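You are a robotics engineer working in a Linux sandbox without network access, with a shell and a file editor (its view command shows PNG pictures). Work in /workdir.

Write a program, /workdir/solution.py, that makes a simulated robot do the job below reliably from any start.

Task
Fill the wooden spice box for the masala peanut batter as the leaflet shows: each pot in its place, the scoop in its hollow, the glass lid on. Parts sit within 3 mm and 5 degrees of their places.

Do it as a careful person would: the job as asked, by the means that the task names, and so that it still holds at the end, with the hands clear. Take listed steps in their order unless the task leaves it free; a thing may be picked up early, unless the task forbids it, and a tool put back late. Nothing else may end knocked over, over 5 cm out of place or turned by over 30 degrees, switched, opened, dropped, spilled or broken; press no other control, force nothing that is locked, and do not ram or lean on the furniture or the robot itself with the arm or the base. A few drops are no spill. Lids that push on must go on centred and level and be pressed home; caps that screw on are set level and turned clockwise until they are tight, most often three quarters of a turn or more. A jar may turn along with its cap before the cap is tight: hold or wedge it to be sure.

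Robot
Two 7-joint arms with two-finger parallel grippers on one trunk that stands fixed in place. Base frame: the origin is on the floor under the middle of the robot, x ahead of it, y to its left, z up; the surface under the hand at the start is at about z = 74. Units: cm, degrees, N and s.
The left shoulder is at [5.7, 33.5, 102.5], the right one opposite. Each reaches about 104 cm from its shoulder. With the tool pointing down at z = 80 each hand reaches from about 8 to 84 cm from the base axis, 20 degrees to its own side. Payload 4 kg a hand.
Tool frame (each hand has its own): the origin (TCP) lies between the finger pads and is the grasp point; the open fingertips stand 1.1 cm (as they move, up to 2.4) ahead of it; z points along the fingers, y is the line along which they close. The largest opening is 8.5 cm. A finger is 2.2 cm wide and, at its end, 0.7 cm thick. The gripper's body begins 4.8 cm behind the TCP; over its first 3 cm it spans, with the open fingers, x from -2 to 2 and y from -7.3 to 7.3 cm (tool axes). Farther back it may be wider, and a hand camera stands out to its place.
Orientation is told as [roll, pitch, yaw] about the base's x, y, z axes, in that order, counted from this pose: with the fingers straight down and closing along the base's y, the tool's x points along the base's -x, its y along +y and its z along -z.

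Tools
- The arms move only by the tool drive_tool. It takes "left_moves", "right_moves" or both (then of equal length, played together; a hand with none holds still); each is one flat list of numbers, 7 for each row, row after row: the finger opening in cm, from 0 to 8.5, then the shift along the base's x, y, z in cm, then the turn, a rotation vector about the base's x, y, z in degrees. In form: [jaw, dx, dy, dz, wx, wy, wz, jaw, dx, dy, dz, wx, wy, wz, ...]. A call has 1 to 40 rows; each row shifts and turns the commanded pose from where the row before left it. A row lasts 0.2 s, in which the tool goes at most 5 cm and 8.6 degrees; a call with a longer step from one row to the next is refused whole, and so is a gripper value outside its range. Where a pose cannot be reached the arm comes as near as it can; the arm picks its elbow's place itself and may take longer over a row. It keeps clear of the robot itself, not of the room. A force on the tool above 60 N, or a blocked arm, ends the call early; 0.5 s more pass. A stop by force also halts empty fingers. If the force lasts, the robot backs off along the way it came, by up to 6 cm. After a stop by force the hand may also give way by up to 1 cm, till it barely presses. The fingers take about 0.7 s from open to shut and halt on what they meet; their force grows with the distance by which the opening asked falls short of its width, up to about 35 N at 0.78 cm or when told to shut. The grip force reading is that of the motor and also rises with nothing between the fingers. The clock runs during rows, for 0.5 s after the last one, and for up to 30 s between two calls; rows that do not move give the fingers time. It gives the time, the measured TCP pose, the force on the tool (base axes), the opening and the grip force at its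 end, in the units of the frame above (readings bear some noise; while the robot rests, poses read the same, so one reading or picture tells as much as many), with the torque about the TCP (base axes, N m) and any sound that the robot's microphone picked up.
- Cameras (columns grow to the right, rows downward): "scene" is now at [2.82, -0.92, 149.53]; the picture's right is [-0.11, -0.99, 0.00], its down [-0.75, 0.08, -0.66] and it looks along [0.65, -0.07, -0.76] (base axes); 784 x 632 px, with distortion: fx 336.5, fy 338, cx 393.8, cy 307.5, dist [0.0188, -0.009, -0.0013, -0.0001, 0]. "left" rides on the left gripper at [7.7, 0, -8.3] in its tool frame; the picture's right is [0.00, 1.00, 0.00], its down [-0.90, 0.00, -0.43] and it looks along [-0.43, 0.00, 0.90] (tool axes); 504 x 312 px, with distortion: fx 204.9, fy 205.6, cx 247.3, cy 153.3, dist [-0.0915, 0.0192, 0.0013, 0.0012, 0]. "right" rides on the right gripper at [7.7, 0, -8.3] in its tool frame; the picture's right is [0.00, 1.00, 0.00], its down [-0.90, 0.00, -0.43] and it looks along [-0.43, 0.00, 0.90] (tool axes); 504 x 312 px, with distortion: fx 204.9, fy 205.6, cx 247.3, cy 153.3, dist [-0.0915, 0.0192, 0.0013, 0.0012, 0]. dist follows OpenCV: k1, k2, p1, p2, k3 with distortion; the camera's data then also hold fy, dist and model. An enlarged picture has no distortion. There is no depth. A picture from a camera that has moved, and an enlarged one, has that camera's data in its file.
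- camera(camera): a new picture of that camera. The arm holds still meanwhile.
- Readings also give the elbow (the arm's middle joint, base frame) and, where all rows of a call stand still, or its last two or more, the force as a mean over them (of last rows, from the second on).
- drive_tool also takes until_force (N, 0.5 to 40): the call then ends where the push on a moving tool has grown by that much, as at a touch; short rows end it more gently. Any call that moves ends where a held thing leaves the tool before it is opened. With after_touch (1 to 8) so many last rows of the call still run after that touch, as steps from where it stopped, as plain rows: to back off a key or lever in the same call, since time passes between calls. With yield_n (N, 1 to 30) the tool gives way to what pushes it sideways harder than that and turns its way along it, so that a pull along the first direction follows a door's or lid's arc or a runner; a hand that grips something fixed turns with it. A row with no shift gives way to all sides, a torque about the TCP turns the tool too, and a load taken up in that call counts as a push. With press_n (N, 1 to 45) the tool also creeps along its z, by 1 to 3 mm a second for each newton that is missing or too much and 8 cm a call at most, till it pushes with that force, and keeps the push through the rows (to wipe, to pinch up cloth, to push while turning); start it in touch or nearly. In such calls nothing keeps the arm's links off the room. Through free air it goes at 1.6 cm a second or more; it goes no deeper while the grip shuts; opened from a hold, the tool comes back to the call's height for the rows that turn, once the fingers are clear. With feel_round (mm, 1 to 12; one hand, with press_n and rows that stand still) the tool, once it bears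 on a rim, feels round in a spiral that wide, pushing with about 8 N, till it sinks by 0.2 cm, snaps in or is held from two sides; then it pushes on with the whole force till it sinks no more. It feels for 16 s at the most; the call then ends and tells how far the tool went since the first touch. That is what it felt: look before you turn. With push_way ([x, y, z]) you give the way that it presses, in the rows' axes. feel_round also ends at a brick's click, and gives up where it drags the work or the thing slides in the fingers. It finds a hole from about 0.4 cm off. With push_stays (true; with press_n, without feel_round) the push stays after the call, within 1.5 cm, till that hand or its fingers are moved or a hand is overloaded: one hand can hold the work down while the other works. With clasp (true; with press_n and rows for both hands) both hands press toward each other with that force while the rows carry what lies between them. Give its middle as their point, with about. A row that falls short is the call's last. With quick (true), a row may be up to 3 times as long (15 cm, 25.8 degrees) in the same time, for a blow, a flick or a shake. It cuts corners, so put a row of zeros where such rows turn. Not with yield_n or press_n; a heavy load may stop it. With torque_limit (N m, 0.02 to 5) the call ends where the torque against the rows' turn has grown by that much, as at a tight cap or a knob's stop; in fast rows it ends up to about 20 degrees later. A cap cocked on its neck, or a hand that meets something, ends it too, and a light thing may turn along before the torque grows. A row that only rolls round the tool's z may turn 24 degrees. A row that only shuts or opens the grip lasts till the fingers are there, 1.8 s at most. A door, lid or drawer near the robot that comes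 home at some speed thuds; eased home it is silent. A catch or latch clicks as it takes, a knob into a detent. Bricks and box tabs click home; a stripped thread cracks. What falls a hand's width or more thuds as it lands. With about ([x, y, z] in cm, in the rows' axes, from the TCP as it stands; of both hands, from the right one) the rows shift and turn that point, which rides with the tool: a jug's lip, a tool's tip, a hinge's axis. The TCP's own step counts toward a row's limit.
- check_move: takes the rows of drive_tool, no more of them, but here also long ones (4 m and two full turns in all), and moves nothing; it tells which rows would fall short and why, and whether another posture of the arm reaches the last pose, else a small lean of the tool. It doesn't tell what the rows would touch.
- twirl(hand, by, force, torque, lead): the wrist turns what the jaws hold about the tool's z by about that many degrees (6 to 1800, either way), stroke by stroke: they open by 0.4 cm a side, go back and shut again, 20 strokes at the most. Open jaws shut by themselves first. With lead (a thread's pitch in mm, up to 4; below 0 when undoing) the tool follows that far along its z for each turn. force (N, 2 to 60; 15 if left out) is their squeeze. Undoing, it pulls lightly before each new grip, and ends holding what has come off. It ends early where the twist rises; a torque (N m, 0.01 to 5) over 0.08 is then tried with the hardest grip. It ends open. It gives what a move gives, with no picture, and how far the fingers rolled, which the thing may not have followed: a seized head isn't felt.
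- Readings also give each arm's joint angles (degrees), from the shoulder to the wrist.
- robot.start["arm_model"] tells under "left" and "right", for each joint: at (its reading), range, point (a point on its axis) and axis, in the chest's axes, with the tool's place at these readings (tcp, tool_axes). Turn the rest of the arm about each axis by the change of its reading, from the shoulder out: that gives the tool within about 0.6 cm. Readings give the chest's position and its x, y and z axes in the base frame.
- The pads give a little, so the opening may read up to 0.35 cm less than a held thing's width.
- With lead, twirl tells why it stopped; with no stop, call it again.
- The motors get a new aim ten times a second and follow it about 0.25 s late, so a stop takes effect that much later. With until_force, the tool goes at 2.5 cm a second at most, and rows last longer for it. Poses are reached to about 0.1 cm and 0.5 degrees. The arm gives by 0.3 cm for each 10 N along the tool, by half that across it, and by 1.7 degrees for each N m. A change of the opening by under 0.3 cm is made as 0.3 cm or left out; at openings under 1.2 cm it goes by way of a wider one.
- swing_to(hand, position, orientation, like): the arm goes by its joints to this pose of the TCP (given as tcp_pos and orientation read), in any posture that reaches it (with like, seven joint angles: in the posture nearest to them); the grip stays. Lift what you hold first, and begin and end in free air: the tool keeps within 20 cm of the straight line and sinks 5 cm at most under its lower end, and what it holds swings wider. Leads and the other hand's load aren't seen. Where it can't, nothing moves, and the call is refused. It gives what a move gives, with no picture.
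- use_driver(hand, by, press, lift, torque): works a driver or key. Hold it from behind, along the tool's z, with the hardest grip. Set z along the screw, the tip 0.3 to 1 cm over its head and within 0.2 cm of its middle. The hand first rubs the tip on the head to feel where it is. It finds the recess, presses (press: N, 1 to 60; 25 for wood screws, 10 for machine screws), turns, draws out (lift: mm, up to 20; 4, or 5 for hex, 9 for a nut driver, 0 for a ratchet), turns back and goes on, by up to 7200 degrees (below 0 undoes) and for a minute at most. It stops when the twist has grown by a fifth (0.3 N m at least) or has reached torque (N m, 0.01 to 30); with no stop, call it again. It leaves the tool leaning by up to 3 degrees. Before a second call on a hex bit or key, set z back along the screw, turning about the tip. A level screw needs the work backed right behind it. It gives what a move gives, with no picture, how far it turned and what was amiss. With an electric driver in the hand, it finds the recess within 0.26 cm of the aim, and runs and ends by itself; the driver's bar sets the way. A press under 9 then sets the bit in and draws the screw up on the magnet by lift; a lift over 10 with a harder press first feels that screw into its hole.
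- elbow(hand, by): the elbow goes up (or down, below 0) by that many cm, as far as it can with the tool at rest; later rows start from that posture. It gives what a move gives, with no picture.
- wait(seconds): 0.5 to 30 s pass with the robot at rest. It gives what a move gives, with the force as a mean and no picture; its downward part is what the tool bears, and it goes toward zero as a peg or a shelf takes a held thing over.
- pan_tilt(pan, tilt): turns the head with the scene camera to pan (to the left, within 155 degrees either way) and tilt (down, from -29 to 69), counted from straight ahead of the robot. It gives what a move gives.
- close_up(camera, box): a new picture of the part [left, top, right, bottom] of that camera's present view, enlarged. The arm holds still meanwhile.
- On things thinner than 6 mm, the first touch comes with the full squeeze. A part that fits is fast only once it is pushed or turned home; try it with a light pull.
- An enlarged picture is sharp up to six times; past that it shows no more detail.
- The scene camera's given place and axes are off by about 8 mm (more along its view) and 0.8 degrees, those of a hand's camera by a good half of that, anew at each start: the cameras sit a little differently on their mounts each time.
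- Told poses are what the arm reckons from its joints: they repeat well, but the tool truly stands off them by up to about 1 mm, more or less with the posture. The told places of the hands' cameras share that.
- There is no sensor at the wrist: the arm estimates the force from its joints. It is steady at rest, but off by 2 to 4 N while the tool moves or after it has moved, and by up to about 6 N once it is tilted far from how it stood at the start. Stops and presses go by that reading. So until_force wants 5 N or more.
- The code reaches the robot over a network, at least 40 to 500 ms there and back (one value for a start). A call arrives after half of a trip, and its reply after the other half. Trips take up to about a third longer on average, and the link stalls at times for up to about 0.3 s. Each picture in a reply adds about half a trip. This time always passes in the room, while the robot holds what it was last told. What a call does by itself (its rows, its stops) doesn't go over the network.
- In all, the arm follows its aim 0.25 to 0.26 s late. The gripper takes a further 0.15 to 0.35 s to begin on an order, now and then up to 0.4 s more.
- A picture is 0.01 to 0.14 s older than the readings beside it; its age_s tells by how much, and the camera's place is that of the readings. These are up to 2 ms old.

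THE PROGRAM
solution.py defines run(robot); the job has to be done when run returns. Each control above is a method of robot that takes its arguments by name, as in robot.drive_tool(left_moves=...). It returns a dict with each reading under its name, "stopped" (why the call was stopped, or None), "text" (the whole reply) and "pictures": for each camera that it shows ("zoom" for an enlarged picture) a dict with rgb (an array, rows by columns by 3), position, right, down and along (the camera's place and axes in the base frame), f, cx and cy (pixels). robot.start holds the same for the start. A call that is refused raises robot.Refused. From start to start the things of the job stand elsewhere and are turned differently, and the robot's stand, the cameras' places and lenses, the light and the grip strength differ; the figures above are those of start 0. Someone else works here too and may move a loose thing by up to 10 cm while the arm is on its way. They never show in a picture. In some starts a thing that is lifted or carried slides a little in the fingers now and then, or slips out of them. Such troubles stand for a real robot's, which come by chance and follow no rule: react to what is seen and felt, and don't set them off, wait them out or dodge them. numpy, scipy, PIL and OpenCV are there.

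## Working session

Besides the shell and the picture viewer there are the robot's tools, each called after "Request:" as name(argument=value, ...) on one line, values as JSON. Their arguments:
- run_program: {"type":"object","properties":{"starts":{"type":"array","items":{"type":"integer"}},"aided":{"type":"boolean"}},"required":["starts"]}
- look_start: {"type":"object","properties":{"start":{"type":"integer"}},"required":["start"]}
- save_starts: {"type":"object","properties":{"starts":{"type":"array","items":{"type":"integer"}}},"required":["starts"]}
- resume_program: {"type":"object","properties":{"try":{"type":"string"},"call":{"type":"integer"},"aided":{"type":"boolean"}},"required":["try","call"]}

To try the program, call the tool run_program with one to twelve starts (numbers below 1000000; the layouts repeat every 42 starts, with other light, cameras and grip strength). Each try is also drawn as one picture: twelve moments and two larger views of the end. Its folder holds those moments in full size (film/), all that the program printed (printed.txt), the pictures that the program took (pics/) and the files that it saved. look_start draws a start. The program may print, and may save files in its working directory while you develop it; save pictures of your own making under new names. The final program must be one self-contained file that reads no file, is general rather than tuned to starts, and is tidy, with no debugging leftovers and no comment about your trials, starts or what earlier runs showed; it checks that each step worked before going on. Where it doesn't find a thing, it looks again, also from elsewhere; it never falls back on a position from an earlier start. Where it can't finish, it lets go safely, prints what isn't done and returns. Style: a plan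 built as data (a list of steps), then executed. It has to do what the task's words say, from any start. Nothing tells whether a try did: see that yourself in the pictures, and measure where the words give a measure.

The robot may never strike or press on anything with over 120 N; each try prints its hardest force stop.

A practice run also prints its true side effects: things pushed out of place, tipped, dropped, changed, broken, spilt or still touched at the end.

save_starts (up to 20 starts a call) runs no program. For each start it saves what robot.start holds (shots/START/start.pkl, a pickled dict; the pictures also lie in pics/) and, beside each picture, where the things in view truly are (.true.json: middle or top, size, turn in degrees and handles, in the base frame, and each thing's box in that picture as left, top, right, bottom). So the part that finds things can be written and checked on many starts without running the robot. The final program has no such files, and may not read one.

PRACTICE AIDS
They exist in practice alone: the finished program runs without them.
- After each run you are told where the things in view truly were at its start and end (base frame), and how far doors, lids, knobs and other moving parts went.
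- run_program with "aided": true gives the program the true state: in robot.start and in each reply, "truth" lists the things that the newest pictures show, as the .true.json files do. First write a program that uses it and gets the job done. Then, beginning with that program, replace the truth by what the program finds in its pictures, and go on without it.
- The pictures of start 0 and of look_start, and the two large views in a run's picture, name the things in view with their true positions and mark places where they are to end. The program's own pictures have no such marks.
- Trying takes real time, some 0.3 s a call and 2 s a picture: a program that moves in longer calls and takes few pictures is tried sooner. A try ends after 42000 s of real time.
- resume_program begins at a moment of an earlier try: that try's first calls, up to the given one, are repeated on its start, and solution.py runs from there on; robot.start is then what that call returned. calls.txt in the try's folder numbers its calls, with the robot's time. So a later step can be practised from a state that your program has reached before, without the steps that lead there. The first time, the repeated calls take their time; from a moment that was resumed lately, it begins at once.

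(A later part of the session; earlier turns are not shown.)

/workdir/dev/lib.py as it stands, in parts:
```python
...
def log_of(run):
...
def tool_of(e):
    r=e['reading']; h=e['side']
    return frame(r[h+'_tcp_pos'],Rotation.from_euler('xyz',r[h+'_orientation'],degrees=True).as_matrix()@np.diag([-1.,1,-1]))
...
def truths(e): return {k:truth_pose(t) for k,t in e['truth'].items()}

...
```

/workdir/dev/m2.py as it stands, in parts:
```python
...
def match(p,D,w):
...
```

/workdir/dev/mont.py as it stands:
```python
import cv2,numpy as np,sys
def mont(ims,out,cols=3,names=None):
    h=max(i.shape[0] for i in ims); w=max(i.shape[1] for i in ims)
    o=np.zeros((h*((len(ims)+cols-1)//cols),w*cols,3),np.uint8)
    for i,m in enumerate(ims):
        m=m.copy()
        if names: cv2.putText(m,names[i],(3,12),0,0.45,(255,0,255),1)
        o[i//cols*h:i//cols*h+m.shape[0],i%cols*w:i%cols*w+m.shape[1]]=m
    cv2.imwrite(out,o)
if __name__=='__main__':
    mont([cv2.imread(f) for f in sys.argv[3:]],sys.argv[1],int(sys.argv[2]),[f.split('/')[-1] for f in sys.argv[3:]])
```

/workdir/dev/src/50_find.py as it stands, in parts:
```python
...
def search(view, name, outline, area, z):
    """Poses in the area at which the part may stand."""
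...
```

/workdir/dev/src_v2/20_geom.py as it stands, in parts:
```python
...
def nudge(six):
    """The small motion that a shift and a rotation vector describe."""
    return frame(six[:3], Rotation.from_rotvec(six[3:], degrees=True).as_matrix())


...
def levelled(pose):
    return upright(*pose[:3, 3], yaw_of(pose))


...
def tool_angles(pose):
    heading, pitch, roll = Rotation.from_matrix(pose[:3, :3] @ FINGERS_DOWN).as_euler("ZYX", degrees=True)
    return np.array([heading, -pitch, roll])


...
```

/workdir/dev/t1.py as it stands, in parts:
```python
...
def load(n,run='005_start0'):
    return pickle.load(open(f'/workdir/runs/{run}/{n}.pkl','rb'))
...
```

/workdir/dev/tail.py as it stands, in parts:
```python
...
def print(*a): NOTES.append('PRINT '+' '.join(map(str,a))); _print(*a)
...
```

```bash
cd /workdir/dev; cat > a1.py <<'EOF'
from lib import *
import re
for run in sys.argv[1:]:
    L=log_of(run); N=open(f'/workdir/runs/{run}/notes.txt').read().split('\n'); print(run)
    for i,e in enumerate(L[:-1]):
        if e['tag'].startswith('align'):
            j=i+1
            while L[j]['tag'].startswith('measure_hold'): j+=1
            nx=L[j]
            if nx['tag'].startswith('align'): continue
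            prev=L[j-1]; T=truths(prev); n=e['name']
            # estimates that were in force after this align
            k=[x for x in range(len(N)) if re.match(rf'\d+ PIC {i} ',N[x])][0]
            F=[l for l in N[k:k+8] if 'fit' in l]
            six6=lambda l: nudge(np.array(json.loads(re.search(r'\[.*?\]',l).group())))
            sup=[float(l.split()[-2]) for l in F[:3]]
            part=six6(F[int(sup[1]>sup[0]+.1)]); box=levelled(six6(F[2]))
            after=[l for l in N[k:k+14] if 'press_down' in l]
            eb=(box-T['box'])[:3,3]; ep=(part-T[n])[:3,3]
            print(f"  {n:7s}{e['side'][0]} hdg {tool_angles(tool_of(e))[0]:4.0f} tilt {tool_angles(tool_of(e))[1]:3.0f} box",eb,'part',ep,'rel',ep-eb,sup,'PRESS'*len(after), [l.split()[2] for l in N[k:k+26] if 'merit' in l][:1])
EOF
python a1.py 011_start44 011_start52; grep PRINT ../runs/011*/notes.txt; python - <<'EOF'
import pickle
L=pickle.load(open('/workdir/runs/011_start44/log.pkl','rb')); print(L[30]['truth']['red'])
EOF
```

```text
011_start44
  red    r hdg    2 tilt  25 box [0.07 0.02 0.07] part [ 0.08 -0.05  0.04] rel [ 0.01 -0.07 -0.03] [1.0, 1.0, 0.81]  ['1.95']
  white  r hdg    1 tilt  20 box [0.07 0.03 0.09] part [ 0.1  -0.04  0.08] rel [ 0.03 -0.07 -0.01] [0.67, 0.73, 0.86]  ['1.99']
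  green  r hdg    1 tilt  20 box [0.08 0.03 0.1 ] part [ 0.05 -0.03 -0.03] rel [-0.03 -0.06 -0.13] [1.0, 1.0, 0.68]  ['2.00']
  blue   r hdg    1 tilt  25 box [0.09 0.02 0.08] part [ 0.06 -0.05 -0.01] rel [-0.03 -0.07 -0.09] [1.0, 1.0, 0.81]  ['2.00']
  yellow r hdg    2 tilt  10 box [0.14 0.03 0.08] part [0.09 0.   0.03] rel [-0.05 -0.03 -0.05] [1.0, 1.0, 0.92]  ['1.94']
  black  r hdg    1 tilt  15 box [0.1  0.03 0.08] part [0.09 0.   0.04] rel [-0.01 -0.03 -0.04] [0.59, 0.59, 0.82] PRESS ['1.92']
  pink   r hdg   91 tilt   9 box [0.14 0.1  0.08] part [0.11 0.11 0.06] rel [-0.03  0.01 -0.02] [0.96, 1.0, 0.67] PRESS ['1.99']
  purple l hdg    2 tilt  40 box [ 0.05  0.11 -0.13] part [-0.03  0.09  0.  ] rel [-0.08 -0.02  0.13] [1.0, 1.0, 0.75]  ['2.00']
  orange r hdg   91 tilt  30 box [0.14 0.07 0.04] part [0.13 0.07 0.04] rel [-0.01  0.   -0.  ] [1.0, 1.0, 0.77] PRESSPRESS ['1.93']
  scoop  r hdg   91 tilt  21 box [ 0.22  0.1  -0.03] part [0.11 0.11 0.12] rel [-0.11  0.01  0.15] [0.79, 0.79, 0.61]  ['1.58']
  lid    r hdg  -45 tilt  20 box [0.05 0.04 0.06] part [0.06 0.03 0.04] rel [ 0.01 -0.01 -0.02] [0.46, 0.46, 0.47]  ['0.88']
011_start52
  red    r hdg    1 tilt  40 box [ 0.04 -0.04 -0.08] part [ 0.08 -0.06 -0.03] rel [ 0.04 -0.02  0.05] [1.0, 1.0, 0.92]  ['1.95']
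  white  r hdg    2 tilt  30 box [-0.02 -0.04  0.03] part [-0.03 -0.04  0.06] rel [-0.01  0.    0.03] [0.8, 0.8, 0.9]  ['1.74']
  green  r hdg    1 tilt  25 box [ 0.03 -0.01  0.04] part [-0.02 -0.03 -0.11] rel [-0.05 -0.02 -0.15] [1.0, 0.93, 0.74]  ['2.00']
  blue   l hdg    1 tilt  25 box [ 0.04  0.14 -0.01] part [ 0.02  0.13 -0.12] rel [-0.02 -0.01 -0.11] [1.0, 1.0, 0.83]  ['2.00']
  yellow r hdg    1 tilt  20 box [ 0.    0.02 -0.04] part [ 0.03 -0.08 -0.1 ] rel [ 0.03 -0.1  -0.06] [1.0, 1.0, 0.8]  ['1.92']
  black  r hdg    1 tilt  20 box [ 0.01  0.   -0.05] part [-0.06 -0.13 -0.1 ] rel [-0.07 -0.13 -0.05] [0.47, 0.47, 0.71]  ['1.93']
  pink   r hdg    1 tilt   9 box [ 0.03 -0.02 -0.07] part [-0.08 -0.11 -0.03] rel [-0.11 -0.09  0.04] [0.65, 0.72, 0.86]  ['2.00']
  purple l hdg    1 tilt  25 box [ 0.11  0.12 -0.02] part [ 0.09  0.13 -0.12] rel [-0.02  0.01 -0.1 ] [1.0, 1.0, 0.76]  ['1.99']
  orange l hdg    1 tilt  35 box [ 0.17  0.14 -0.09] part [ 0.14  0.08 -0.05] rel [-0.03 -0.06  0.04] [1.0, 1.0, 0.77]  ['1.87']
  scoop  r hdg   91 tilt  20 box [ 0.04  0.03 -0.04] part [-0.03 -0.07  0.06] rel [-0.07 -0.1   0.1 ] [0.67, 0.67, 0.66]  ['1.58']
  lid    r hdg  -30 tilt  19 box [ 0.    0.   -0.13] part [-0.04 -0.03 -0.01] rel [-0.04 -0.03  0.12] [0.57, 0.57, 0.42]  ['0.87']
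../runs/011_start44/notes.txt:PRINT The spice box is filled and shut.
../runs/011_start52/notes.txt:PRINT The spice box is filled and shut.
{'name': 'red chilli pot', 'centre': [80.6, -11.5, 77.1], 'size': [4.8, 4.8, 5.0], 'yaw': -179.0, 'tilt': 0, 'foot_top_z': [74.6, 79.6]}
```

```bash
cd /workdir/runs; grep -B7 -A2 press_down 011_start44/notes.txt | cut -c1-260
```

```text
183 PIC 67 right black align<insert
184 PIC 68 zoom black measure_hold<align<insert
      fit black measure_hold<align<insert [74.39, -25.2, 78.14, 0.13, -0.27, 1.37] d[0.11, -0.02, 0.14, 0.02, -0.15, 0.07] 0.59 10
      fit black measure_hold<align<insert [74.42, -25.19, 78.14, 0.17, -0.75, 1.42] d[0.14, -0.02, 0.15, 0.05, -0.63, 0.12] 0.59 10
      fit outline align<insert [72.2, -18.47, 74.08, -0.07, 0.07, 1.46] d[0.01, -0.02, -0.0, -0.06, 0.07, -0.03] 0.82 87
185 drive r 2 move<insert 306.1 [74.04, -25.16, 83.2] [-0.1, 14.5, -178.9] w 4.8 25.7 F [0.1, -1.4, -2.0]  
186 drive r 14 feel<insert 308.2 [74.01, -25.26, 82.06] [0.1, 14.6, -179.0] w 4.8 25.7 F [0.6, -1.5, -2.0] stopped in row 7 (right hand): the force on the tool changed by as muc 
187 drive r 5 press_down<insert 309.8 [73.99, -25.21, 80.16] [0.1, 14.7, -179.0] w 4.8 26.0 F [1.6, -1.4, -1.8]  
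188 drive r 3 set_jaw<release 311.3 [73.99, -25.19, 80.21] [0.1, 14.7, -178.7] w 5.52 0.1 F [1.1, -1.2, -1.7]  
189 drive r 7 rise<release 313.3 [74.01, -25.22, 87.26] [0.1, 14.7, -178.7] w 5.52 0.1 F [0.5, -0.8, -2.1]  
--
206 PIC 74 right pink align<insert
207 PIC 75 zoom pink measure_hold<align<insert
      fit pink measure_hold<align<insert [67.11, -11.69, 77.96, 0.22, -0.06, 91.26] d[0.02, -0.09, 0.03, -0.01, -0.38, 0.02] 0.96 22
      fit pink measure_hold<align<insert [67.11, -11.69, 77.96, 0.26, -0.14, 91.24] d[0.03, -0.09, 0.03, -0.03, -0.46, -0.01] 1.00 23
      fit outline align<insert [72.24, -18.4, 74.08, -0.0, -0.04, 1.3] d[0.02, 0.06, 0.01, -0.0, -0.04, -0.04] 0.67 41
208 drive r 2 move<insert 336.6 [67.05, -11.92, 83.07] [-0.1, 9.2, -88.8] w 4.8 25.5 F [0.6, -2.2, -0.1]  
209 drive r 14 feel<insert 338.6 [67.04, -11.85, 82.01] [0.1, 9.4, -88.6] w 4.8 26.0 F [-1.6, -1.3, -2.3] stopped in row 7 (right hand): the force on the tool changed by as muc 
210 drive r 5 press_down<insert 340.2 [67.05, -11.91, 80.07] [0.0, 9.4, -88.7] w 4.8 26.3 F [-2.9, -1.5, -1.1]  
211 drive r 3 set_jaw<release 341.8 [67.05, -11.92, 80.07] [0.0, 8.9, -88.7] w 5.52 0.0 F [-1.3, -1.3, -0.5]  
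212 drive r 7 rise<release 343.7 [67.08, -11.84, 87.03] [0.0, 8.9, -88.7] w 5.52 0.0 F [-1.5, -1.3, -2.3]  
--
255 PIC 88 right orange align<insert
256 PIC 89 zoom orange measure_hold<align<insert
      fit orange measure_hold<align<insert [67.53, -25.33, 77.94, -0.33, 0.22, 91.68] d[-0.1, -0.06, 0.06, 0.0, 0.22, 0.16] 1.00 20
      fit orange measure_hold<align<insert [67.53, -25.37, 77.93, -0.69, 0.56, 91.73] d[-0.14, -0.06, 0.05, -0.0, 0.67, 0.21] 1.00 20
      fit outline align<insert [72.24, -18.43, 74.04, -0.02, 0.01, 1.56] d[0.0, -0.04, 0.01, -0.02, 0.01, 0.02] 0.77 99
257 drive r 2 move<insert 412.0 [67.47, -25.89, 83.24] [0.2, 30.2, -89.0] w 4.8 25.9 F [0.9, -1.5, -2.0]  
258 drive r 14 feel<insert 413.9 [67.37, -25.82, 82.19] [0.1, 30.1, -89.0] w 4.8 26.3 F [0.1, -2.3, -1.1] stopped in row 7 (right hand): the force on the tool changed by as muc 
259 drive r 5 press_down<insert 415.5 [67.39, -25.82, 82.21] [0.3, 30.2, -88.9] w 4.8 26.7 F [-4.8, -2.1, 7.8]  
260 drive r 5 press_down<insert 418.4 [67.29, -25.94, 79.84] [0.0, 31.1, -88.2] w 4.8 26.4 F [0.5, -0.4, -1.7] stopped in row 5 (right hand): it sank and bears again, or is held fro ['the right tool went since the first touch: [-0.12, -0.11, -2.36]']
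261 drive r 3 set_jaw<release 419.8 [67.29, -25.93, 79.83] [0.0, 31.1, -88.2] w 5.52 0.1 F [0.6, -0.2, -2.1]  
262 drive r 7 rise<release 421.8 [67.31, -25.96, 86.82] [0.0, 31.1, -88.2] w 5.52 0.1 F [-0.8, -0.7, -1.9]  
```

Request:
run_program(starts=[43,45,47,48,63,10], aided=true)

```text
start 43: the program ran to its end; ended at 467 s after 265 calls; force stops 0; side effects: none; picture: runs/012_start43/film.png
truly, at the start (base frame, cm): wooden spice box middle [72.9, -5.2, 75.6], turned -90.0 degrees; red chilli pot middle [64.2, 21.0, 77.3], turned -94.0 degrees; white salt pot middle [77.0, 14.2, 77.3], turned 179.0 degrees; green mint pot middle [52.8, -15.8, 76.5], turned 19.0 degrees; blue cumin pot middle [72.7, 29.4, 77.3], turned -91.0 degrees; yellow turmeric pot middle [55.1, -59.1, 76.5], turned 165.0 degrees; black pepper pot middle [64.4, 11.4, 77.3], turned -129.0 degrees; pink rock salt pot middle [59.9, -24.2, 77.3], turned -16.0 degrees; purple carom pot middle [55.5, -8.1, 76.5], turned -85.0 degrees; orange chaat pot middle [72.7, 21.0, 77.3], turned -92.0 degrees; wooden scoop middle [51.2, 20.5, 74.8], turned 85.0 degrees; glass lid middle [74.2, -35.1, 78.0], turned -2.0 degrees; spice tray middle [69.7, 21.0, 74.7], turned -90.0 degrees; lid tray middle [69.8, -35.0, 74.7], turned -92.0 degrees
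truly, at the end (base frame, cm): wooden spice box middle [72.8, -6.7, 75.6], turned -88.0 degrees; red chilli pot middle [81.3, 0.4, 77.1], turned 2.0 degrees; white salt pot middle [81.4, -6.3, 77.1], turned -178.0 degrees; green mint pot middle [81.7, -13.1, 77.1], turned -88.0 degrees; blue cumin pot middle [74.5, 0.2, 77.1], turned -88.0 degrees; yellow turmeric pot middle [74.6, -6.7, 78.1], turned -88.0 degrees; black pepper pot middle [64.4, 11.4, 77.3], turned -129.0 degrees; pink rock salt pot middle [59.9, -24.2, 77.3], turned -16.0 degrees; purple carom pot middle [55.5, -8.1, 76.5], turned -85.0 degrees; orange chaat pot middle [72.7, 21.0, 77.3], turned -92.0 degrees; wooden scoop middle [51.2, 20.5, 74.8], turned 85.0 degrees; glass lid middle [74.2, -35.1, 78.0], turned -2.0 degrees; lid tray middle [69.8, -35.0, 74.7], turned -92.0 degrees
yellow: it does not look seated
yellow: the box is not where it was
yellow: it does not go home
yellow: it is not between the fingers
yellow: it is not between the fingers
yellow: it is not between the fingers
yellow: it is not between the fingers
Not done: yellow, black, pink, purple, orange, scoop, lid
calls 265 clock 466.8 cpu 50 spirals 4 presses 8

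start 45: the program ran to its end; ended at 790 s after 423 calls; force stops 0; side effects: none; picture: runs/012_start45/film.png
truly, at the start (base frame, cm): wooden spice box middle [71.0, -14.3, 75.6], turned -91.0 degrees; red chilli pot middle [53.6, -10.0, 76.5], turned 61.0 degrees; white salt pot middle [77.8, 6.5, 77.3], turned 176.0 degrees; green mint pot middle [58.5, -38.3, 77.3], turned 27.0 degrees; blue cumin pot middle [80.1, 24.4, 77.3], turned -147.0 degrees; yellow turmeric pot middle [57.7, -49.4, 77.3], turned -93.0 degrees; black pepper pot middle [74.3, 43.4, 76.5], turned -63.0 degrees; pink rock salt pot middle [52.3, -20.7, 76.5], turned -137.0 degrees; purple carom pot middle [65.6, 5.4, 77.3], turned 97.0 degrees; orange chaat pot middle [72.7, 15.4, 77.3], turned -91.0 degrees; wooden scoop middle [58.9, 8.2, 75.6], turned -92.0 degrees; glass lid middle [74.1, -41.0, 78.0], turned 0.0 degrees; spice tray middle [69.7, 15.3, 74.7], turned -89.0 degrees; lid tray middle [69.7, -41.0, 74.7], turned -90.0 degrees
truly, at the end (base frame, cm): wooden spice box middle [66.9, -13.6, 75.6], turned -98.0 degrees; red chilli pot middle [76.4, -8.1, 77.1], turned 82.0 degrees; white salt pot middle [75.5, -14.7, 77.1], turned 172.0 degrees; green mint pot middle [74.6, -21.5, 77.1], turned 82.0 degrees; blue cumin pot middle [69.7, -7.1, 77.1], turned 172.0 degrees; yellow turmeric pot middle [68.8, -13.9, 77.1], turned -98.0 degrees; black pepper pot middle [67.9, -20.6, 77.1], turned -7.0 degrees; pink rock salt pot middle [62.9, -6.3, 77.1], turned -98.0 degrees; purple carom pot middle [66.7, -0.8, 77.3], turned 83.0 degrees; orange chaat pot middle [72.6, 15.4, 77.3], turned -90.0 degrees; wooden scoop middle [58.9, 8.2, 75.6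], turned -92.0 degrees; glass lid middle [74.1, -41.0, 78.0], turned 0.0 degrees; lid tray middle [69.7, -41.0, 74.7], turned -90.0 degrees
blue: the left arm did not get where it was sent (stopped in row 6 (left hand): the held thing left the tool; the commanded pose is now the measured one)
purple: the right arm did not get where it was sent (stopped in row 6 (right hand): the held thing left the tool; the commanded pose is now the measured one)
purple: it does not go home
purple: the right arm did not get where it was sent (None)
purple: it does not go home
purple: the right arm did not get where it was sent (None)
purple: the right arm did not get where it was sent (None)
purple: the right arm did not get where it was sent (None)
Not done: purple, orange, scoop, lid
calls 423 clock 789.6 cpu 48 spirals 12 presses 24

start 47: the program ran to its end; ended at 539 s after 315 calls; force stops 0; side effects: none; picture: runs/012_start47/film.png
truly, at the start (base frame, cm): wooden spice box middle [73.2, -17.1, 75.6], turned -88.0 degrees; red chilli pot middle [64.2, 11.0, 77.3], turned -94.0 degrees; white salt pot middle [54.9, -12.8, 76.5], turned 50.0 degrees; green mint pot middle [57.7, -36.2, 77.3], turned -90.0 degrees; blue cumin pot middle [69.5, 19.0, 77.3], turned 122.0 degrees; yellow turmeric pot middle [68.7, -69.1, 76.5], turned -173.0 degrees; black pepper pot middle [79.5, 35.0, 76.5], turned -91.0 degrees; pink rock salt pot middle [57.7, -53.6, 77.3], turned 42.0 degrees; purple carom pot middle [79.9, 2.8, 77.3], turned 100.0 degrees; orange chaat pot middle [72.7, 11.0, 77.3], turned -92.0 degrees; wooden scoop middle [56.8, 5.9, 75.6], turned -112.0 degrees; glass lid middle [74.0, -44.8, 78.0], turned -1.0 degrees; spice tray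 middle [69.7, 11.0, 74.7], turned -90.0 degrees; lid tray middle [69.6, -44.7, 74.7], turned -91.0 degrees
truly, at the end (base frame, cm): wooden spice box middle [73.0, -17.2, 75.6], turned -89.0 degrees; red chilli pot middle [81.5, -10.2, 77.1], turned -89.0 degrees; white salt pot middle [81.6, -17.0, 77.1], turned 91.0 degrees; green mint pot middle [81.8, -23.8, 77.1], turned 1.0 degrees; blue cumin pot middle [74.6, -10.4, 77.1], turned 91.0 degrees; yellow turmeric pot middle [74.8, -17.2, 77.1], turned -178.0 degrees; black pepper pot middle [75.0, -23.9, 77.1], turned -88.0 degrees; pink rock salt pot middle [67.9, -10.6, 77.1], turned 1.0 degrees; purple carom pot middle [68.0, -17.4, 77.1], turned -179.0 degrees; orange chaat pot middle [68.1, -24.1, 77.1], turned 1.0 degrees; wooden scoop middle [63.5, -17.4, 77.4], turned -88.0 degrees; glass lid middle [73.0, -17.2, 79.2], turned -89.0 degrees; lid tray middle [69.6, -44.7, 74.7], turned -91.0 degrees
white: the fingers met something on the way down
The spice box is filled and shut.
calls 315 clock 539.2 cpu 40 spirals 1 presses 2

start 48: the program ran to its end; ended at 591 s after 317 calls; force stops 0; side effects: none; picture: runs/012_start48/film.png
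truly, at the start (base frame, cm): wooden spice box middle [72.3, -5.9, 75.6], turned -93.0 degrees; red chilli pot middle [64.1, 24.5, 77.3], turned -96.0 degrees; white salt pot middle [71.9, 31.0, 77.3], turned -14.0 degrees; green mint pot middle [58.4, -26.5, 77.3], turned -89.0 degrees; blue cumin pot middle [78.5, 41.4, 76.5], turned -172.0 degrees; yellow turmeric pot middle [57.7, -45.5, 77.3], turned 80.0 degrees; black pepper pot middle [57.9, 14.6, 77.3], turned -75.0 degrees; pink rock salt pot middle [58.4, -34.9, 77.3], turned -88.0 degrees; purple carom pot middle [54.4, 0.4, 76.5], turned -9.0 degrees; orange chaat pot middle [72.6, 24.2, 77.3], turned -94.0 degrees; wooden scoop middle [79.3, 16.5, 75.6], turned -174.0 degrees; glass lid middle [74.8, -35.0, 78.0], turned 0.0 degrees; spice tray middle [69.6, 24.3, 74.7], turned -92.0 degrees
truly, at the end (base frame, cm): wooden spice box middle [71.3, -6.7, 75.6], turned -93.0 degrees; red chilli pot middle [80.4, -0.3, 77.1], turned -3.0 degrees; white salt pot middle [80.0, -7.2, 77.1], turned -93.0 degrees; green mint pot middle [79.6, -14.0, 77.1], turned 177.0 degrees; blue cumin pot middle [73.6, 0.0, 77.1], turned 177.0 degrees; yellow turmeric pot middle [73.1, -6.8, 77.1], turned 177.0 degrees; black pepper pot middle [72.7, -13.5, 77.1], turned -93.0 degrees; pink rock salt pot middle [66.7, 0.4, 77.1], turned -94.0 degrees; purple carom pot middle [66.4, -6.4, 77.1], turned -3.0 degrees; orange chaat pot middle [66.0, -13.2, 77.1], turned -93.0 degrees; wooden scoop middle [61.8, -6.2, 77.4], turned -93.0 degrees; glass lid middle [71.3, -6.7, 79.2], turned 87.0 degrees
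The spice box is filled and shut.
calls 317 clock 590.5 cpu 47 spirals 6 presses 12

start 63: the program ran to its end; ended at 598 s after 330 calls; force stops 0; side effects: none; picture: runs/012_start63/film.png
truly, at the start (base frame, cm): wooden spice box middle [73.4, -16.4, 75.6], turned -87.0 degrees; red chilli pot middle [53.9, -14.4, 76.5], turned 90.0 degrees; white salt pot middle [77.9, 30.6, 76.5], turned -117.0 degrees; green mint pot middle [54.9, -26.6, 76.5], turned -179.0 degrees; blue cumin pot middle [79.6, 12.6, 77.3], turned -161.0 degrees; yellow turmeric pot middle [56.9, -53.5, 77.3], turned -97.0 degrees; black pepper pot middle [61.8, 33.8, 76.5], turned 5.0 degrees; pink rock salt pot middle [57.6, -45.1, 77.3], turned -92.0 degrees; purple carom pot middle [79.9, 2.7, 77.3], turned -46.0 degrees; orange chaat pot middle [72.7, 11.0, 77.3], turned -92.0 degrees; wooden scoop middle [57.9, 9.0, 75.6], turned -90.0 degrees; glass lid middle [73.9, -46.4, 78.0], turned -4.0 degrees; spice tray middle [69.7, 11.0, 74.7], turned -90.0 degrees
truly, at the end (base frame, cm): wooden spice box middle [73.5, -16.4, 75.6], turned -87.0 degrees; red chilli pot middle [81.7, -9.1, 77.1], turned 3.0 degrees; white salt pot middle [82.1, -15.9, 77.1], turned -177.0 degrees; green mint pot middle [82.5, -22.6, 77.1], turned 94.0 degrees; blue cumin pot middle [74.9, -9.5, 77.1], turned -177.0 degrees; yellow turmeric pot middle [75.3, -16.3, 77.1], turned -87.0 degrees; black pepper pot middle [75.7, -23.1, 77.1], turned 3.0 degrees; pink rock salt pot middle [68.1, -10.0, 77.1], turned -87.0 degrees; purple carom pot middle [68.4, -16.7, 77.1], turned 3.0 degrees; orange chaat pot middle [68.9, -23.5, 77.1], turned 3.0 degrees; wooden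 scoop middle [64.0, -17.0, 77.4], turned -86.0 degrees; glass lid middle [73.5, -16.4, 79.2], turned -87.0 degrees; lid tray middle [69.5, -46.0, 74.7], turned -94.0 degrees
white: the left arm did not get where it was sent (stopped in row 9 (left hand): the held thing left the tool; the commanded pose is now the measured one)
The spice box is filled and shut.
calls 330 clock 597.5 cpu 48 spirals 1 presses 2

start 10: the program ran to its end; ended at 597 s after 326 calls; force stops 0; side effects: none; picture: runs/012_start10/film.png
truly, at the start (base frame, cm): wooden spice box middle [73.1, -9.7, 75.6], turned -89.0 degrees; red chilli pot middle [58.7, 32.3, 77.3], turned 12.0 degrees; white salt pot middle [74.9, 13.6, 77.3], turned 36.0 degrees; green mint pot middle [57.9, -28.2, 77.3], turned -91.0 degrees; blue cumin pot middle [69.5, 29.9, 77.3], turned 82.0 degrees; yellow turmeric pot middle [55.7, -10.9, 76.5], turned 95.0 degrees; black pepper pot middle [64.0, 13.2, 77.3], turned 173.0 degrees; pink rock salt pot middle [58.9, -40.3, 77.3], turned -79.0 degrees; purple carom pot middle [79.2, 27.5, 77.3], turned 21.0 degrees; orange chaat pot middle [70.5, 23.5, 77.3], turned -97.0 degrees; wooden scoop middle [53.0, 1.5, 74.8], turned -72.0 degrees; glass lid middle [74.0, -37.1, 78.0], turned -2.0 degrees; spice tray middle [67.5, 23.8, 74.7], turned -94.0 degrees
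truly, at the end (base frame, cm): wooden spice box middle [71.7, -10.1, 75.6], turned -90.0 degrees; red chilli pot middle [80.3, -3.3, 77.1], turned -90.0 degrees; white salt pot middle [80.3, -10.0, 77.1], turned 90.0 degrees; green mint pot middle [80.3, -16.8, 77.1], turned -180.0 degrees; blue cumin pot middle [73.6, -3.3, 77.1], turned 0.0 degrees; yellow turmeric pot middle [73.5, -10.1, 77.1], turned 90.0 degrees; black pepper pot middle [61.9, 13.2, 78.1], turned 174.0 degrees; pink rock salt pot middle [58.9, -40.3, 77.3], turned -79.0 degrees; purple carom pot middle [79.2, 27.5, 77.3], turned 22.0 degrees; orange chaat pot middle [70.5, 23.6, 77.3], turned -96.0 degrees; wooden scoop middle [53.0, 1.5, 74.8], turned -72.0 degrees; glass lid middle [74.0, -37.1, 78.0], turned -2.0 degrees; lid tray middle [69.6, -37.0, 74.7], turned -92.0 degrees
white: it is not between the fingers
white: the box is not where it was
white: the left arm did not get where it was sent (stopped in row 7 (left hand): the held thing left the tool; the commanded pose is now the measured one)
black: it does not go home
black: it is not between the fingers
black: the right arm did not get where it was sent (None)
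black: it is not between the fingers
black: it is not between the fingers
black: it is not between the fingers
black: it is not between the fingers
Not done: black, pink, purple, orange, scoop, lid
calls 326 clock 597.2 cpu 53 spirals 6 presses 12
```

```bash
cd /workdir/dev; python a1.py 012_start43 012_start45 012_start48 012_start10 2>&1 | cut -c1-190
```

```text
012_start43
  red    l hdg    0 tilt  30 box [-0.06  0.03  0.07] part [-0.09  0.1   0.  ] rel [-0.03  0.07 -0.07] [1.0, 1.0, 0.76]  ['1.91']
  white  r hdg   -0 tilt  40 box [ 0.01  0.13 -0.08] part [0.   0.07 0.1 ] rel [-0.01 -0.06  0.18] [0.7, 0.7, 0.95]  ['1.69']
  green  r hdg    0 tilt  25 box [0.06 0.15 0.02] part [-0.07  0.06 -0.03] rel [-0.13 -0.09 -0.05] [0.8, 0.73, 0.66]  ['2.00']
  blue   l hdg    1 tilt  20 box [-0.05  0.05  0.07] part [-0.13  0.12  0.  ] rel [-0.08  0.07 -0.07] [1.0, 1.0, 0.76]  ['2.00']
  yellow r hdg    0 tilt  20 box [ 0.02  0.04 -0.03] part [ 0.01  0.   -0.08] rel [-0.01 -0.04 -0.05] [1.0, 1.0, 0.8] PRESSPRESS ['1.85']
  yellow r hdg   -0 tilt  20 box [ 0.34  0.65 -0.04] part [-0.02  0.01 -0.05] rel [-0.36 -0.64 -0.01] [1.0, 1.0, 0.15]  ['0.19']
  yellow r hdg    2 tilt  18 box [0.05 0.08 0.03] part [-0.12  0.03  0.29] rel [-0.17 -0.05  0.26] [0.87, 0.93, 0.75] PRESSPRESS ['0.46']
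012_start45
  red    r hdg   -1 tilt  25 box [ 0.19 -0.04  0.01] part [ 0.2  -0.08 -0.03] rel [ 0.01 -0.04 -0.04] [1.0, 1.0, 0.94]  ['1.91']
  white  r hdg   -1 tilt  30 box [ 0.23 -0.05  0.03] part [ 0.14 -0.1  -0.09] rel [-0.09 -0.05 -0.12] [0.67, 0.73, 1.0] PRESSPRESS ['0.92']
  green  r hdg   -2 tilt  20 box [ 0.14 -0.03  0.01] part [ 0.16 -0.11 -0.04] rel [ 0.02 -0.08 -0.05] [0.87, 0.87, 0.63]  ['2.00']
  blue   l hdg   -2 tilt  30 box [0.15 0.02 0.07] part [0.07 0.06 0.16] rel [-0.08  0.04  0.09] [1.0, 1.0, 0.83] PRESSPRESS ['2.00']
  yellow r hdg   -1 tilt   9 box [ 0.18 -0.09 -0.01] part [ 0.29 -0.11  0.05] rel [ 0.11 -0.02  0.06] [1.0, 0.96, 0.87]  ['1.87']
  black  l hdg   -1 tilt  40 box [0.14 0.07 0.06] part [0.16 0.08 0.16] rel [0.02 0.01 0.1 ] [0.6, 0.6, 0.87]  ['1.66']
  pink   l hdg   -2 tilt  20 box [0.24 0.1  0.06] part [0.2  0.09 0.09] rel [-0.04 -0.01  0.03] [0.67, 0.58, 0.88]  ['2.00']
  purple r hdg   87 tilt  17 box [ 0.19 -0.06  0.02] part [ 0.24 -0.15  0.41] rel [ 0.05 -0.09  0.39] [0.73, 0.69, 0.8] PRESSPRESS ['2.00']
  purple r hdg   87 tilt  20 box [ 0.25 -0.07  0.04] part [ 0.16 -0.13  0.57] rel [-0.09 -0.06  0.53] [0.73, 0.67, 0.76] PRESSPRESS ['2.00']
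  purple r hdg   83 tilt  19 box [ 0.18 -0.02  0.06] part [ 0.17 -0.31  0.48] rel [-0.01 -0.29  0.42] [0.6, 0.6, 0.78] PRESSPRESS ['1.39']
  purple r hdg   83 tilt  20 box [ 0.21 -0.07  0.04] part [ 0.17 -0.21  0.59] rel [-0.04 -0.14  0.55] [0.6, 0.6, 0.77] PRESSPRESS ['1.73']
  purple r hdg   82 tilt  20 box [ 0.26 -0.03  0.04] part [ 0.11 -0.26  0.54] rel [-0.15 -0.23  0.5 ] [0.6, 0.6, 0.71] PRESSPRESS ['1.79']
Traceback (most recent call last):
  File "/workdir/dev/a1.py", line 8, in <module>
    while L[j]['tag'].startswith('measure_hold'): j+=1
          ~^^^
IndexError: list index out of range
```

```bash
cd /workdir/runs; awk '/yellow reach_for/{f=1} f' 012_start43/notes.txt | grep -v "merit [^y]" | cut -c1-250 | head -75
```

```text
126 PIC 47 right yellow reach_for
      merit yellow 0.94 [54.63, -58.91, 74.0, 0.0, 0.0, 75.9]
      merit yellow 1.88 [55.15, -59.05, 74.0, -0.0, 0.0, 74.94]
128 drive r 2 move<reach_for 228.8 [55.23, -58.62, 86.4] [0.1, 19.8, 75.2] w 7.2 0.0 F [-0.9, -1.0, 0.2]  
129 drive r 16 feel<descend<take 232.6 [55.29, -58.61, 79.32] [0.1, 19.8, 75.2] w 7.2 0.1 F [-1.3, -1.7, 0.3]  
130 PIC 48 right yellow take
      merit yellow 1.92 [55.08, -59.03, 74.0, -0.0, -0.0, -105.21]
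131 drive r 3 set_jaw<take 234.6 [55.26, -58.6, 79.32] [0.0, 19.8, 75.1] w 4.79 36.9 F [-1.4, -1.5, 0.6]  
132 drive r 8 move<take 236.8 [55.29, -58.6, 87.6] [0.0, 20.1, 74.9] w 4.79 37.0 F [-1.1, -0.8, -1.1]  
133 drive r 22 move<insert 241.7 [74.31, -5.11, 87.56] [-0.3, 20.4, 179.9] w 4.79 37.6 F [0.2, 0.2, -0.4]  
134 PIC 49 right yellow align<insert
135 PIC 50 zoom yellow measure_hold<align<insert
      fit yellow measure_hold<align<insert [74.83, -5.09, 82.19, 0.28, -0.69, -0.22] d[0.07, -0.01, -0.04, 0.0, -0.29, -0.22] 1.00 15
      fit yellow measure_hold<align<insert [74.88, -5.09, 82.19, 0.29, -1.41, -0.36] d[0.12, -0.01, -0.03, 0.0, -1.01, -0.37] 1.00 15
      fit outline align<insert [72.91, -5.15, 73.95, -0.07, 0.06, -0.13] d[0.06, 0.0, -0.12, -0.07, 0.06, -0.41] 0.71 65
136 drive r 2 move<insert 243.1 [74.23, -5.17, 87.54] [0.1, 19.8, -180.0] w 4.79 38.3 F [0.0, 1.2, -0.1]  
137 drive r 10 feel<insert 245.7 [74.27, -5.2, 83.21] [0.1, 19.8, -180.0] w 4.79 37.7 F [1.2, 0.0, -1.1]  
138 PIC 51 right yellow align<insert
139 PIC 52 zoom yellow measure_hold<align<insert
      fit yellow measure_hold<align<insert [74.81, -5.2, 77.82, -0.09, -0.25, -0.42] d[0.07, -0.02, -0.01, 0.0, -0.15, -0.16] 1.00 15
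      fit yellow measure_hold<align<insert [74.83, -5.2, 77.82, -0.08, -0.61, -0.52] d[0.1, -0.02, -0.01, 0.01, -0.51, -0.26] 1.00 15
      fit outline align<insert [72.92, -5.16, 73.97, -0.07, 0.11, -0.16] d[0.02, -0.01, 0.02, -0.07, 0.11, -0.03] 0.80 63
140 drive r 2 move<insert 247.1 [74.24, -5.17, 83.26] [0.0, 19.5, -179.6] w 4.79 37.7 F [0.2, -0.4, 0.4]  
141 drive r 13 feel<insert 249.1 [74.26, -5.17, 82.15] [0.1, 19.7, -179.7] w 4.79 37.5 F [0.2, -0.2, -0.1] stopped in row 7 (right hand): the force on the tool changed by as muc 
142 drive r 5 press_down<insert 250.7 [74.26, -5.18, 80.61] [0.2, 19.7, -179.6] w 4.79 37.8 F [0.5, 0.2, -0.7]  
143 drive r 5 press_down<insert 265.9 [73.68, -6.02, 79.89] [-0.2, 20.2, -179.6] w 4.79 37.5 F [-2.5, 3.0, 8.8]  ['the right tool went since the first touch: [-0.54, -0.85, 0.0]']
144 drive r 3 set_jaw<release 267.9 [73.68, -6.02, 79.9] [-0.2, 20.2, -179.6] w 5.49 0.2 F [1.2, 0.3, -0.2]  
145 drive r 7 rise<release 269.9 [73.69, -6.58, 86.13] [-0.3, 19.7, 179.8] w 5.49 0.0 F [1.0, 1.3, -1.0]  
146 drive r 3 set_jaw 271.6 [73.71, -6.56, 86.02] [0.2, 19.6, -180.0] w 8.48 0.0 F [0.6, 0.6, -0.2]  
147 PIC 53 right yellow is_home
      fit outline is_home [72.47, -5.3, 74.04, -0.03, -0.04, 0.94] d[-0.45, -0.14, 0.06, -0.03, -0.04, 1.09] 0.41 44
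      merit yellow 1.85 [74.11, -5.73, 73.97, -0.0, -0.0, 0.83]
PRINT yellow: it does not look seated
149 drive r 2 move<reach_for 273.5 [73.86, -5.23, 86.89] [0.3, 19.9, -178.8] w 5.6 0.1 F [-0.7, 0.4, -0.7]  
150 PIC 54 right yellow reach_for
      merit yellow 1.99 [74.02, -5.78, 73.79, -0.0, -0.0, 0.72]
      merit yellow 1.93 [74.37, -5.88, 74.8, -0.0, -0.0, 0.64]
152 drive r 16 move<reach_for 277.7 [73.89, -6.53, 86.11] [0.0, 30.2, -89.4] w 7.2 0.1 F [0.1, 2.0, 0.2]  
153 PIC 55 right yellow reach_for
      merit yellow 1.99 [74.27, -5.84, 74.73, -0.0, 0.0, 0.91]
      merit yellow 1.99 [74.27, -5.84, 74.73, -0.0, 0.0, 0.92]
155 drive r 16 move<reach_for 281.9 [73.84, -5.73, 87.04] [0.2, 19.8, -178.8] w 6.08 0.1 F [0.8, 0.2, 0.4]  
156 PIC 56 right yellow reach_for
      merit yellow 1.95 [74.33, -5.89, 74.86, -0.0, -0.0, 1.22]
      merit yellow 1.95 [74.45, -5.89, 74.85, 0.0, -0.0, 1.53]
158 drive r 2 move<reach_for 283.3 [74.06, -5.87, 87.23] [0.2, 19.8, -178.2] w 6.08 0.1 F [0.1, 0.4, -0.1]  
159 drive r 16 feel<descend<take 287.1 [74.01, -5.9, 80.15] [0.1, 19.9, -178.3] w 6.08 0.0 F [0.7, 0.5, -0.1]  
160 PIC 57 right yellow take
      merit yellow 1.81 [74.39, -5.92, 74.67, -0.0, -0.0, 1.33]
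161 drive r 3 set_jaw<take 289.3 [74.04, -5.91, 80.19] [0.1, 19.9, -178.3] w 4.79 38.6 F [1.0, 0.2, 0.6]  
162 drive r 7 move<take 291.2 [74.03, -5.88, 87.64] [0.1, 19.9, -178.3] w 4.79 37.9 F [1.2, -0.2, 0.1]  
163 drive r 2 move<insert 292.2 [74.3, -5.13, 87.55] [0.0, 19.9, 179.8] w 4.79 38.0 F [-0.3, 0.1, 0.0]  
164 PIC 58 right yellow align<insert
165 PIC 59 zoom yellow measure_hold<align<insert
      fit yellow measure_hold<align<insert [74.48, -5.09, 81.95, -0.01, -0.33, -0.55] d[-0.22, 0.04, -0.26, -0.01, -0.43, -0.35] 1.00 15
      fit yellow measure_hold<align<insert [74.5, -5.09, 81.94, -0.03, -0.69, -0.68] d[-0.21, 0.04, -0.27, -0.03, -0.79, -0.48] 1.00 15
      fit outline align<insert [72.74, -5.35, 73.96, -0.0, 0.0, 1.03] d[-0.18, -0.19, -0.01, -0.0, 0.0, 1.19] 0.15 14
PRINT yellow: the box is not where it was
166 drive r 2 move<set_down<let_go 293.6 [74.3, -5.91, 87.9] [0.0, 19.9, -178.1] w 4.79 37.7 F [0.6, 1.3, -0.6]  
167 drive r 19 feel<set_down<let_go 297.1 [74.24, -5.87, 82.6] [-0.1, 19.3, -178.2] w 4.79 37.8 F [-0.5, 0.4, 0.3] stopped in row 15 (right hand): the force on the tool changed by as mu 
168 drive r 3 set_jaw<release<set_down 298.7 [74.29, -5.9, 82.65] [-0.1, 19.3, -178.2] w 5.49 0.1 F [0.7, -0.2, -0.6]  
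169 drive r 7 rise<release<set_down 300.7 [74.29, -5.89, 89.7] [-0.1, 19.3, -178.2] w 5.49 0.0 F [0.6, 1.1, -0.3]  
170 drive r 8 go_to_rest<clear_for<overview 302.9 [55.98, -13.39, 97.04] [0.2, 10.5, -157.8] w 5.49 0.1 F [-0.3, 0.0, -0.3]  
171 swing r 0 go_to_rest<clear_for<overview 306.1 [42.08, -53.91, 103.9] [-0.1, 5.0, 155.1] w 5.49 0.0 F [-0.1, -0.7, 0.9]  
172 PIC 60 zoom yellow sweep<overview<find
173 PIC 61 zoom yellow sweep<overview<find
174 PIC 62 zoom yellow sweep<overview<find
175 PIC 63 zoom yellow sweep<overview<find
176 PIC 64 zoom yellow sweep<overview<find
177 drive l 19 move<inspect 321.8 [68.05, -3.33, 94.13] [-0.2, 25.0, 149.0] w 8.48 0.1 F [-1.4, 2.2, -0.5]  
178 PIC 65 left yellow inspect
      merit yellow 0.86 [74.37, -5.95, 76.3, 0.0, -0.0, 1.15]
      merit yellow 1.77 [73.34, -5.98, 76.18, -0.0, -0.0, 2.37]
179 drive l 7 go_to_rest<clear_for<reach_for 327.3 [52.43, 5.92, 97.07] [0.0, 10.3, 149.2] w 8.48 0.0 F [0.4, -0.3, -0.2]  
180 swing l 0 go_to_rest<clear_for<reach_for 330.2 [41.95, 54.03, 103.98] [0.1, 4.8, -155.0] w 8.48 0.0 F [0.8, -1.3, -0.1]  
```

```bash
cd /workdir/runs; awk '/purple reach_for/{f=1} f' 012_start45/notes.txt | grep -v "merit [^p]" | grep -v PIC | cut -c1-230 | head -52
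```

```text
      merit purple 2.00 [65.78, 5.37, 74.8, -0.0, 0.0, 7.23]
      merit purple 2.00 [65.78, 5.37, 74.8, -0.0, 0.0, 7.23]
      merit purple 0.51 [63.98, 5.15, 74.8, 0.0, -0.0, 7.22]
213 drive r 2 move<reach_for 355.1 [65.54, 5.4, 87.07] [0.2, 14.9, -172.9] w 7.2 0.0 F [0.1, 0.1, -0.5]  
214 drive r 16 feel<descend<take 358.8 [65.49, 5.38, 79.97] [0.3, 14.9, -172.9] w 7.2 0.0 F [1.3, 0.7, 1.2]  
      merit purple 1.36 [65.77, 5.35, 74.8, 0.0, 0.0, 7.18]
216 drive r 3 set_jaw<take 360.8 [65.52, 5.37, 80.06] [0.1, 14.9, -172.9] w 4.8 36.7 F [1.8, 0.8, 1.6]  
217 drive r 7 move<take 362.7 [65.52, 5.39, 87.61] [0.1, 15.0, -172.4] w 4.8 36.7 F [0.8, -0.3, -2.6]  
218 drive r 10 move<insert 364.3 [65.47, -5.79, 87.67] [-0.3, 15.1, -177.6] w 3.81 0.0 F [1.7, -0.3, -1.3] stopped in row 6 (right hand): the held thing left the tool; the comma 
PRINT purple: the right arm did not get where it was sent (stopped in row 6 (right hand): the held thing left the tool; the commanded pose is now the measured one)
219 drive r 3 set_jaw<let_go 365.9 [65.49, -5.8, 87.67] [-0.3, 15.1, -177.6] w 5.47 0.1 F [1.7, 0.7, -0.6]  
221 drive r 6 move<reach_for 367.9 [65.45, 5.31, 87.09] [0.2, 14.8, -172.6] w 7.2 0.1 F [0.6, -1.8, 0.7]  
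      merit purple 0.00 [65.78, 5.37, 74.8, 0.0, 0.0, 7.23]
      merit purple 1.75 [66.96, -1.24, 75.64, 0.0, -0.0, 1.17]
      merit purple 1.37 [66.55, -1.88, 74.55, 0.0, -0.0, 1.02]
      merit purple 0.48 [67.58, -1.71, 74.8, 0.0, -0.0, 0.93]
224 drive r 16 move<reach_for 373.1 [67.06, -1.76, 87.98] [0.0, 20.0, -88.7] w 7.2 0.3 F [0.3, -0.8, 0.5]  
      merit purple 1.86 [66.48, -1.85, 74.83, -0.0, -0.0, 0.7]
      merit purple 2.00 [66.47, -1.88, 74.76, 0.0, 0.0, 0.07]
      merit purple 1.48 [66.47, -2.58, 74.75, 0.0, -0.0, 0.73]
227 drive r 2 move<reach_for 375.4 [66.49, -2.33, 87.08] [0.0, 20.0, -89.8] w 7.2 0.2 F [-0.7, -0.6, 0.8]  
228 drive r 16 feel<descend<take 379.2 [66.48, -2.34, 79.94] [0.0, 19.9, -89.8] w 7.2 0.0 F [2.4, -0.3, 0.2]  
      merit purple 1.80 [66.48, -1.78, 74.58, 0.0, -0.0, 90.76]
230 drive r 3 set_jaw<take 381.2 [66.47, -2.34, 79.99] [0.0, 19.9, -90.3] w 4.83 37.6 F [0.4, -0.7, 0.6]  
231 drive r 7 move<take 383.1 [66.49, -2.31, 87.63] [0.1, 20.0, -89.8] w 4.83 37.1 F [0.5, -0.2, -2.1]  
232 drive r 8 move<insert 385.3 [65.81, -14.77, 87.6] [-0.1, 20.0, -91.0] w 4.83 37.5 F [0.3, 0.7, -0.3]  
      fit purple measure_hold<align<insert [65.87, -14.17, 82.13, 0.38, -0.19, 89.44] d[0.18, -0.06, -0.13, 0.03, -0.36, 0.4] 0.67 10
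      fit purple measure_hold<align<insert [65.88, -14.09, 82.1, 1.61, -1.38, 90.16] d[0.27, -0.07, -0.15, 0.07, -1.9, 1.14] 0.73 11
      fit outline align<insert [70.73, -14.56, 74.02, -0.07, 0.02, -1.68] d[-0.1, -0.16, -0.04, -0.07, 0.02, -0.5] 0.84 84
235 drive r 2 move<insert 386.8 [65.68, -14.98, 87.75] [-0.1, 20.0, -92.0] w 4.83 37.9 F [1.8, -1.2, 1.1]  
236 drive r 10 feel<insert 389.4 [65.69, -14.93, 83.35] [-0.2, 19.4, -92.5] w 4.83 38.2 F [1.6, -2.1, 0.0]  
      fit purple measure_hold<align<insert [65.76, -14.41, 77.83, 0.47, -0.11, 88.42] d[-0.01, -0.0, -0.04, 0.02, -0.6, 0.45] 0.80 12
      fit purple measure_hold<align<insert [65.76, -14.32, 77.83, 1.71, -1.36, 88.95] d[0.07, 0.0, -0.04, 0.04, -2.19, 1.0] 0.80 12
      fit outline align<insert [70.74, -14.55, 74.03, -0.07, 0.06, -1.73] d[0.01, 0.01, 0.0, -0.07, 0.06, -0.05] 0.75 78
239 drive r 2 move<insert 390.7 [65.66, -14.88, 83.53] [0.2, 19.1, -92.5] w 4.83 37.6 F [0.0, -1.7, 0.0]  
240 drive r 14 feel<insert 392.7 [65.67, -14.95, 82.23] [0.2, 19.1, -92.5] w 4.83 37.6 F [0.9, -1.3, 1.4] stopped in row 7 (right hand): the force on the tool changed by as muc 
241 drive r 5 press_down<insert 394.3 [65.68, -14.93, 82.22] [0.4, 19.5, -92.3] w 4.83 37.1 F [-2.6, -3.4, 8.2]  
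242 drive r 5 press_down<insert 404.3 [65.77, -14.77, 82.11] [-0.7, 18.9, -93.0] w 4.8 36.9 F [0.2, -1.3, 1.1] stopped in row 5 (right hand): it sank and bears again, or is held fro ['the right tool went since the first touch: [0.
243 drive r 5 move<insert 405.9 [65.7, -14.9, 87.79] [-0.2, 18.9, -92.7] w 4.8 36.8 F [-0.7, -0.2, -1.5]  
      fit purple measure_hold<align<insert [65.8, -14.34, 82.23, 0.45, -0.08, 88.01] d[0.08, -0.03, -0.04, -0.01, -0.47, -0.21] 0.73 11
      fit purple measure_hold<align<insert [65.81, -14.25, 82.25, 1.48, -1.18, 87.92] d[0.17, -0.03, -0.02, -0.03, -1.83, -0.29] 0.80 12
      fit outline align<insert [70.77, -14.54, 74.02, -0.07, 0.02, -1.67] d[0.03, 0.01, -0.01, -0.07, 0.02, 0.06] 0.85 89
246 drive r 2 move<insert 407.2 [65.69, -14.89, 87.8] [0.3, 18.9, -92.1] w 4.8 36.4 F [0.8, -1.3, -1.2]  
247 drive r 10 feel<insert 409.8 [65.72, -14.9, 83.47] [0.3, 18.4, -92.1] w 4.8 36.3 F [-1.2, -0.7, 0.0]  
      fit purple measure_hold<align<insert [65.85, -14.37, 77.91, 0.07, -0.45, 88.35] d[0.02, -0.01, -0.0, -0.01, -0.5, -0.11] 0.67 10
      fit purple measure_hold<align<insert [65.85, -14.28, 77.91, 1.3, -1.72, 88.2] d[0.11, -0.01, 0.0, -0.01, -2.11, -0.25] 0.67 10
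      fit outline align<insert [70.74, -14.53, 74.04, -0.08, 0.03, -1.71] d[-0.03, 0.01, 0.02, -0.08, 0.03, -0.05] 0.79 82
250 drive r 2 move<insert 411.1 [65.64, -14.85, 83.56] [0.3, 17.8, -92.1] w 4.8 36.8 F [1.1, -0.9, 0.0]  
251 drive r 14 feel<insert 413.4 [65.68, -14.87, 82.07] [0.3, 18.1, -92.0] w 4.8 36.5 F [1.6, -0.4, 1.6] stopped in row 8 (right hand): the force on the tool changed by as muc 
252 drive r 5 press_down<insert 415.0 [65.7, -14.86, 82.06] [0.3, 18.4, -91.9] w 4.8 36.4 F [0.5, -0.8, 6.0]  
253 drive r 5 press_down<insert 431.7 [65.26, -15.34, 81.56] [0.7, 19.0, -92.4] w 4.8 36.5 F [6.6, 1.9, 7.7]  ['the right tool went since the first touch: [-0.44, -0.48, -0.5]']
254 drive r 6 move<insert 433.5 [65.26, -15.16, 87.23] [-0.7, 17.6, -92.8] w 4.8 36.6 F [-0.2, 0.7, -1.6]  
```

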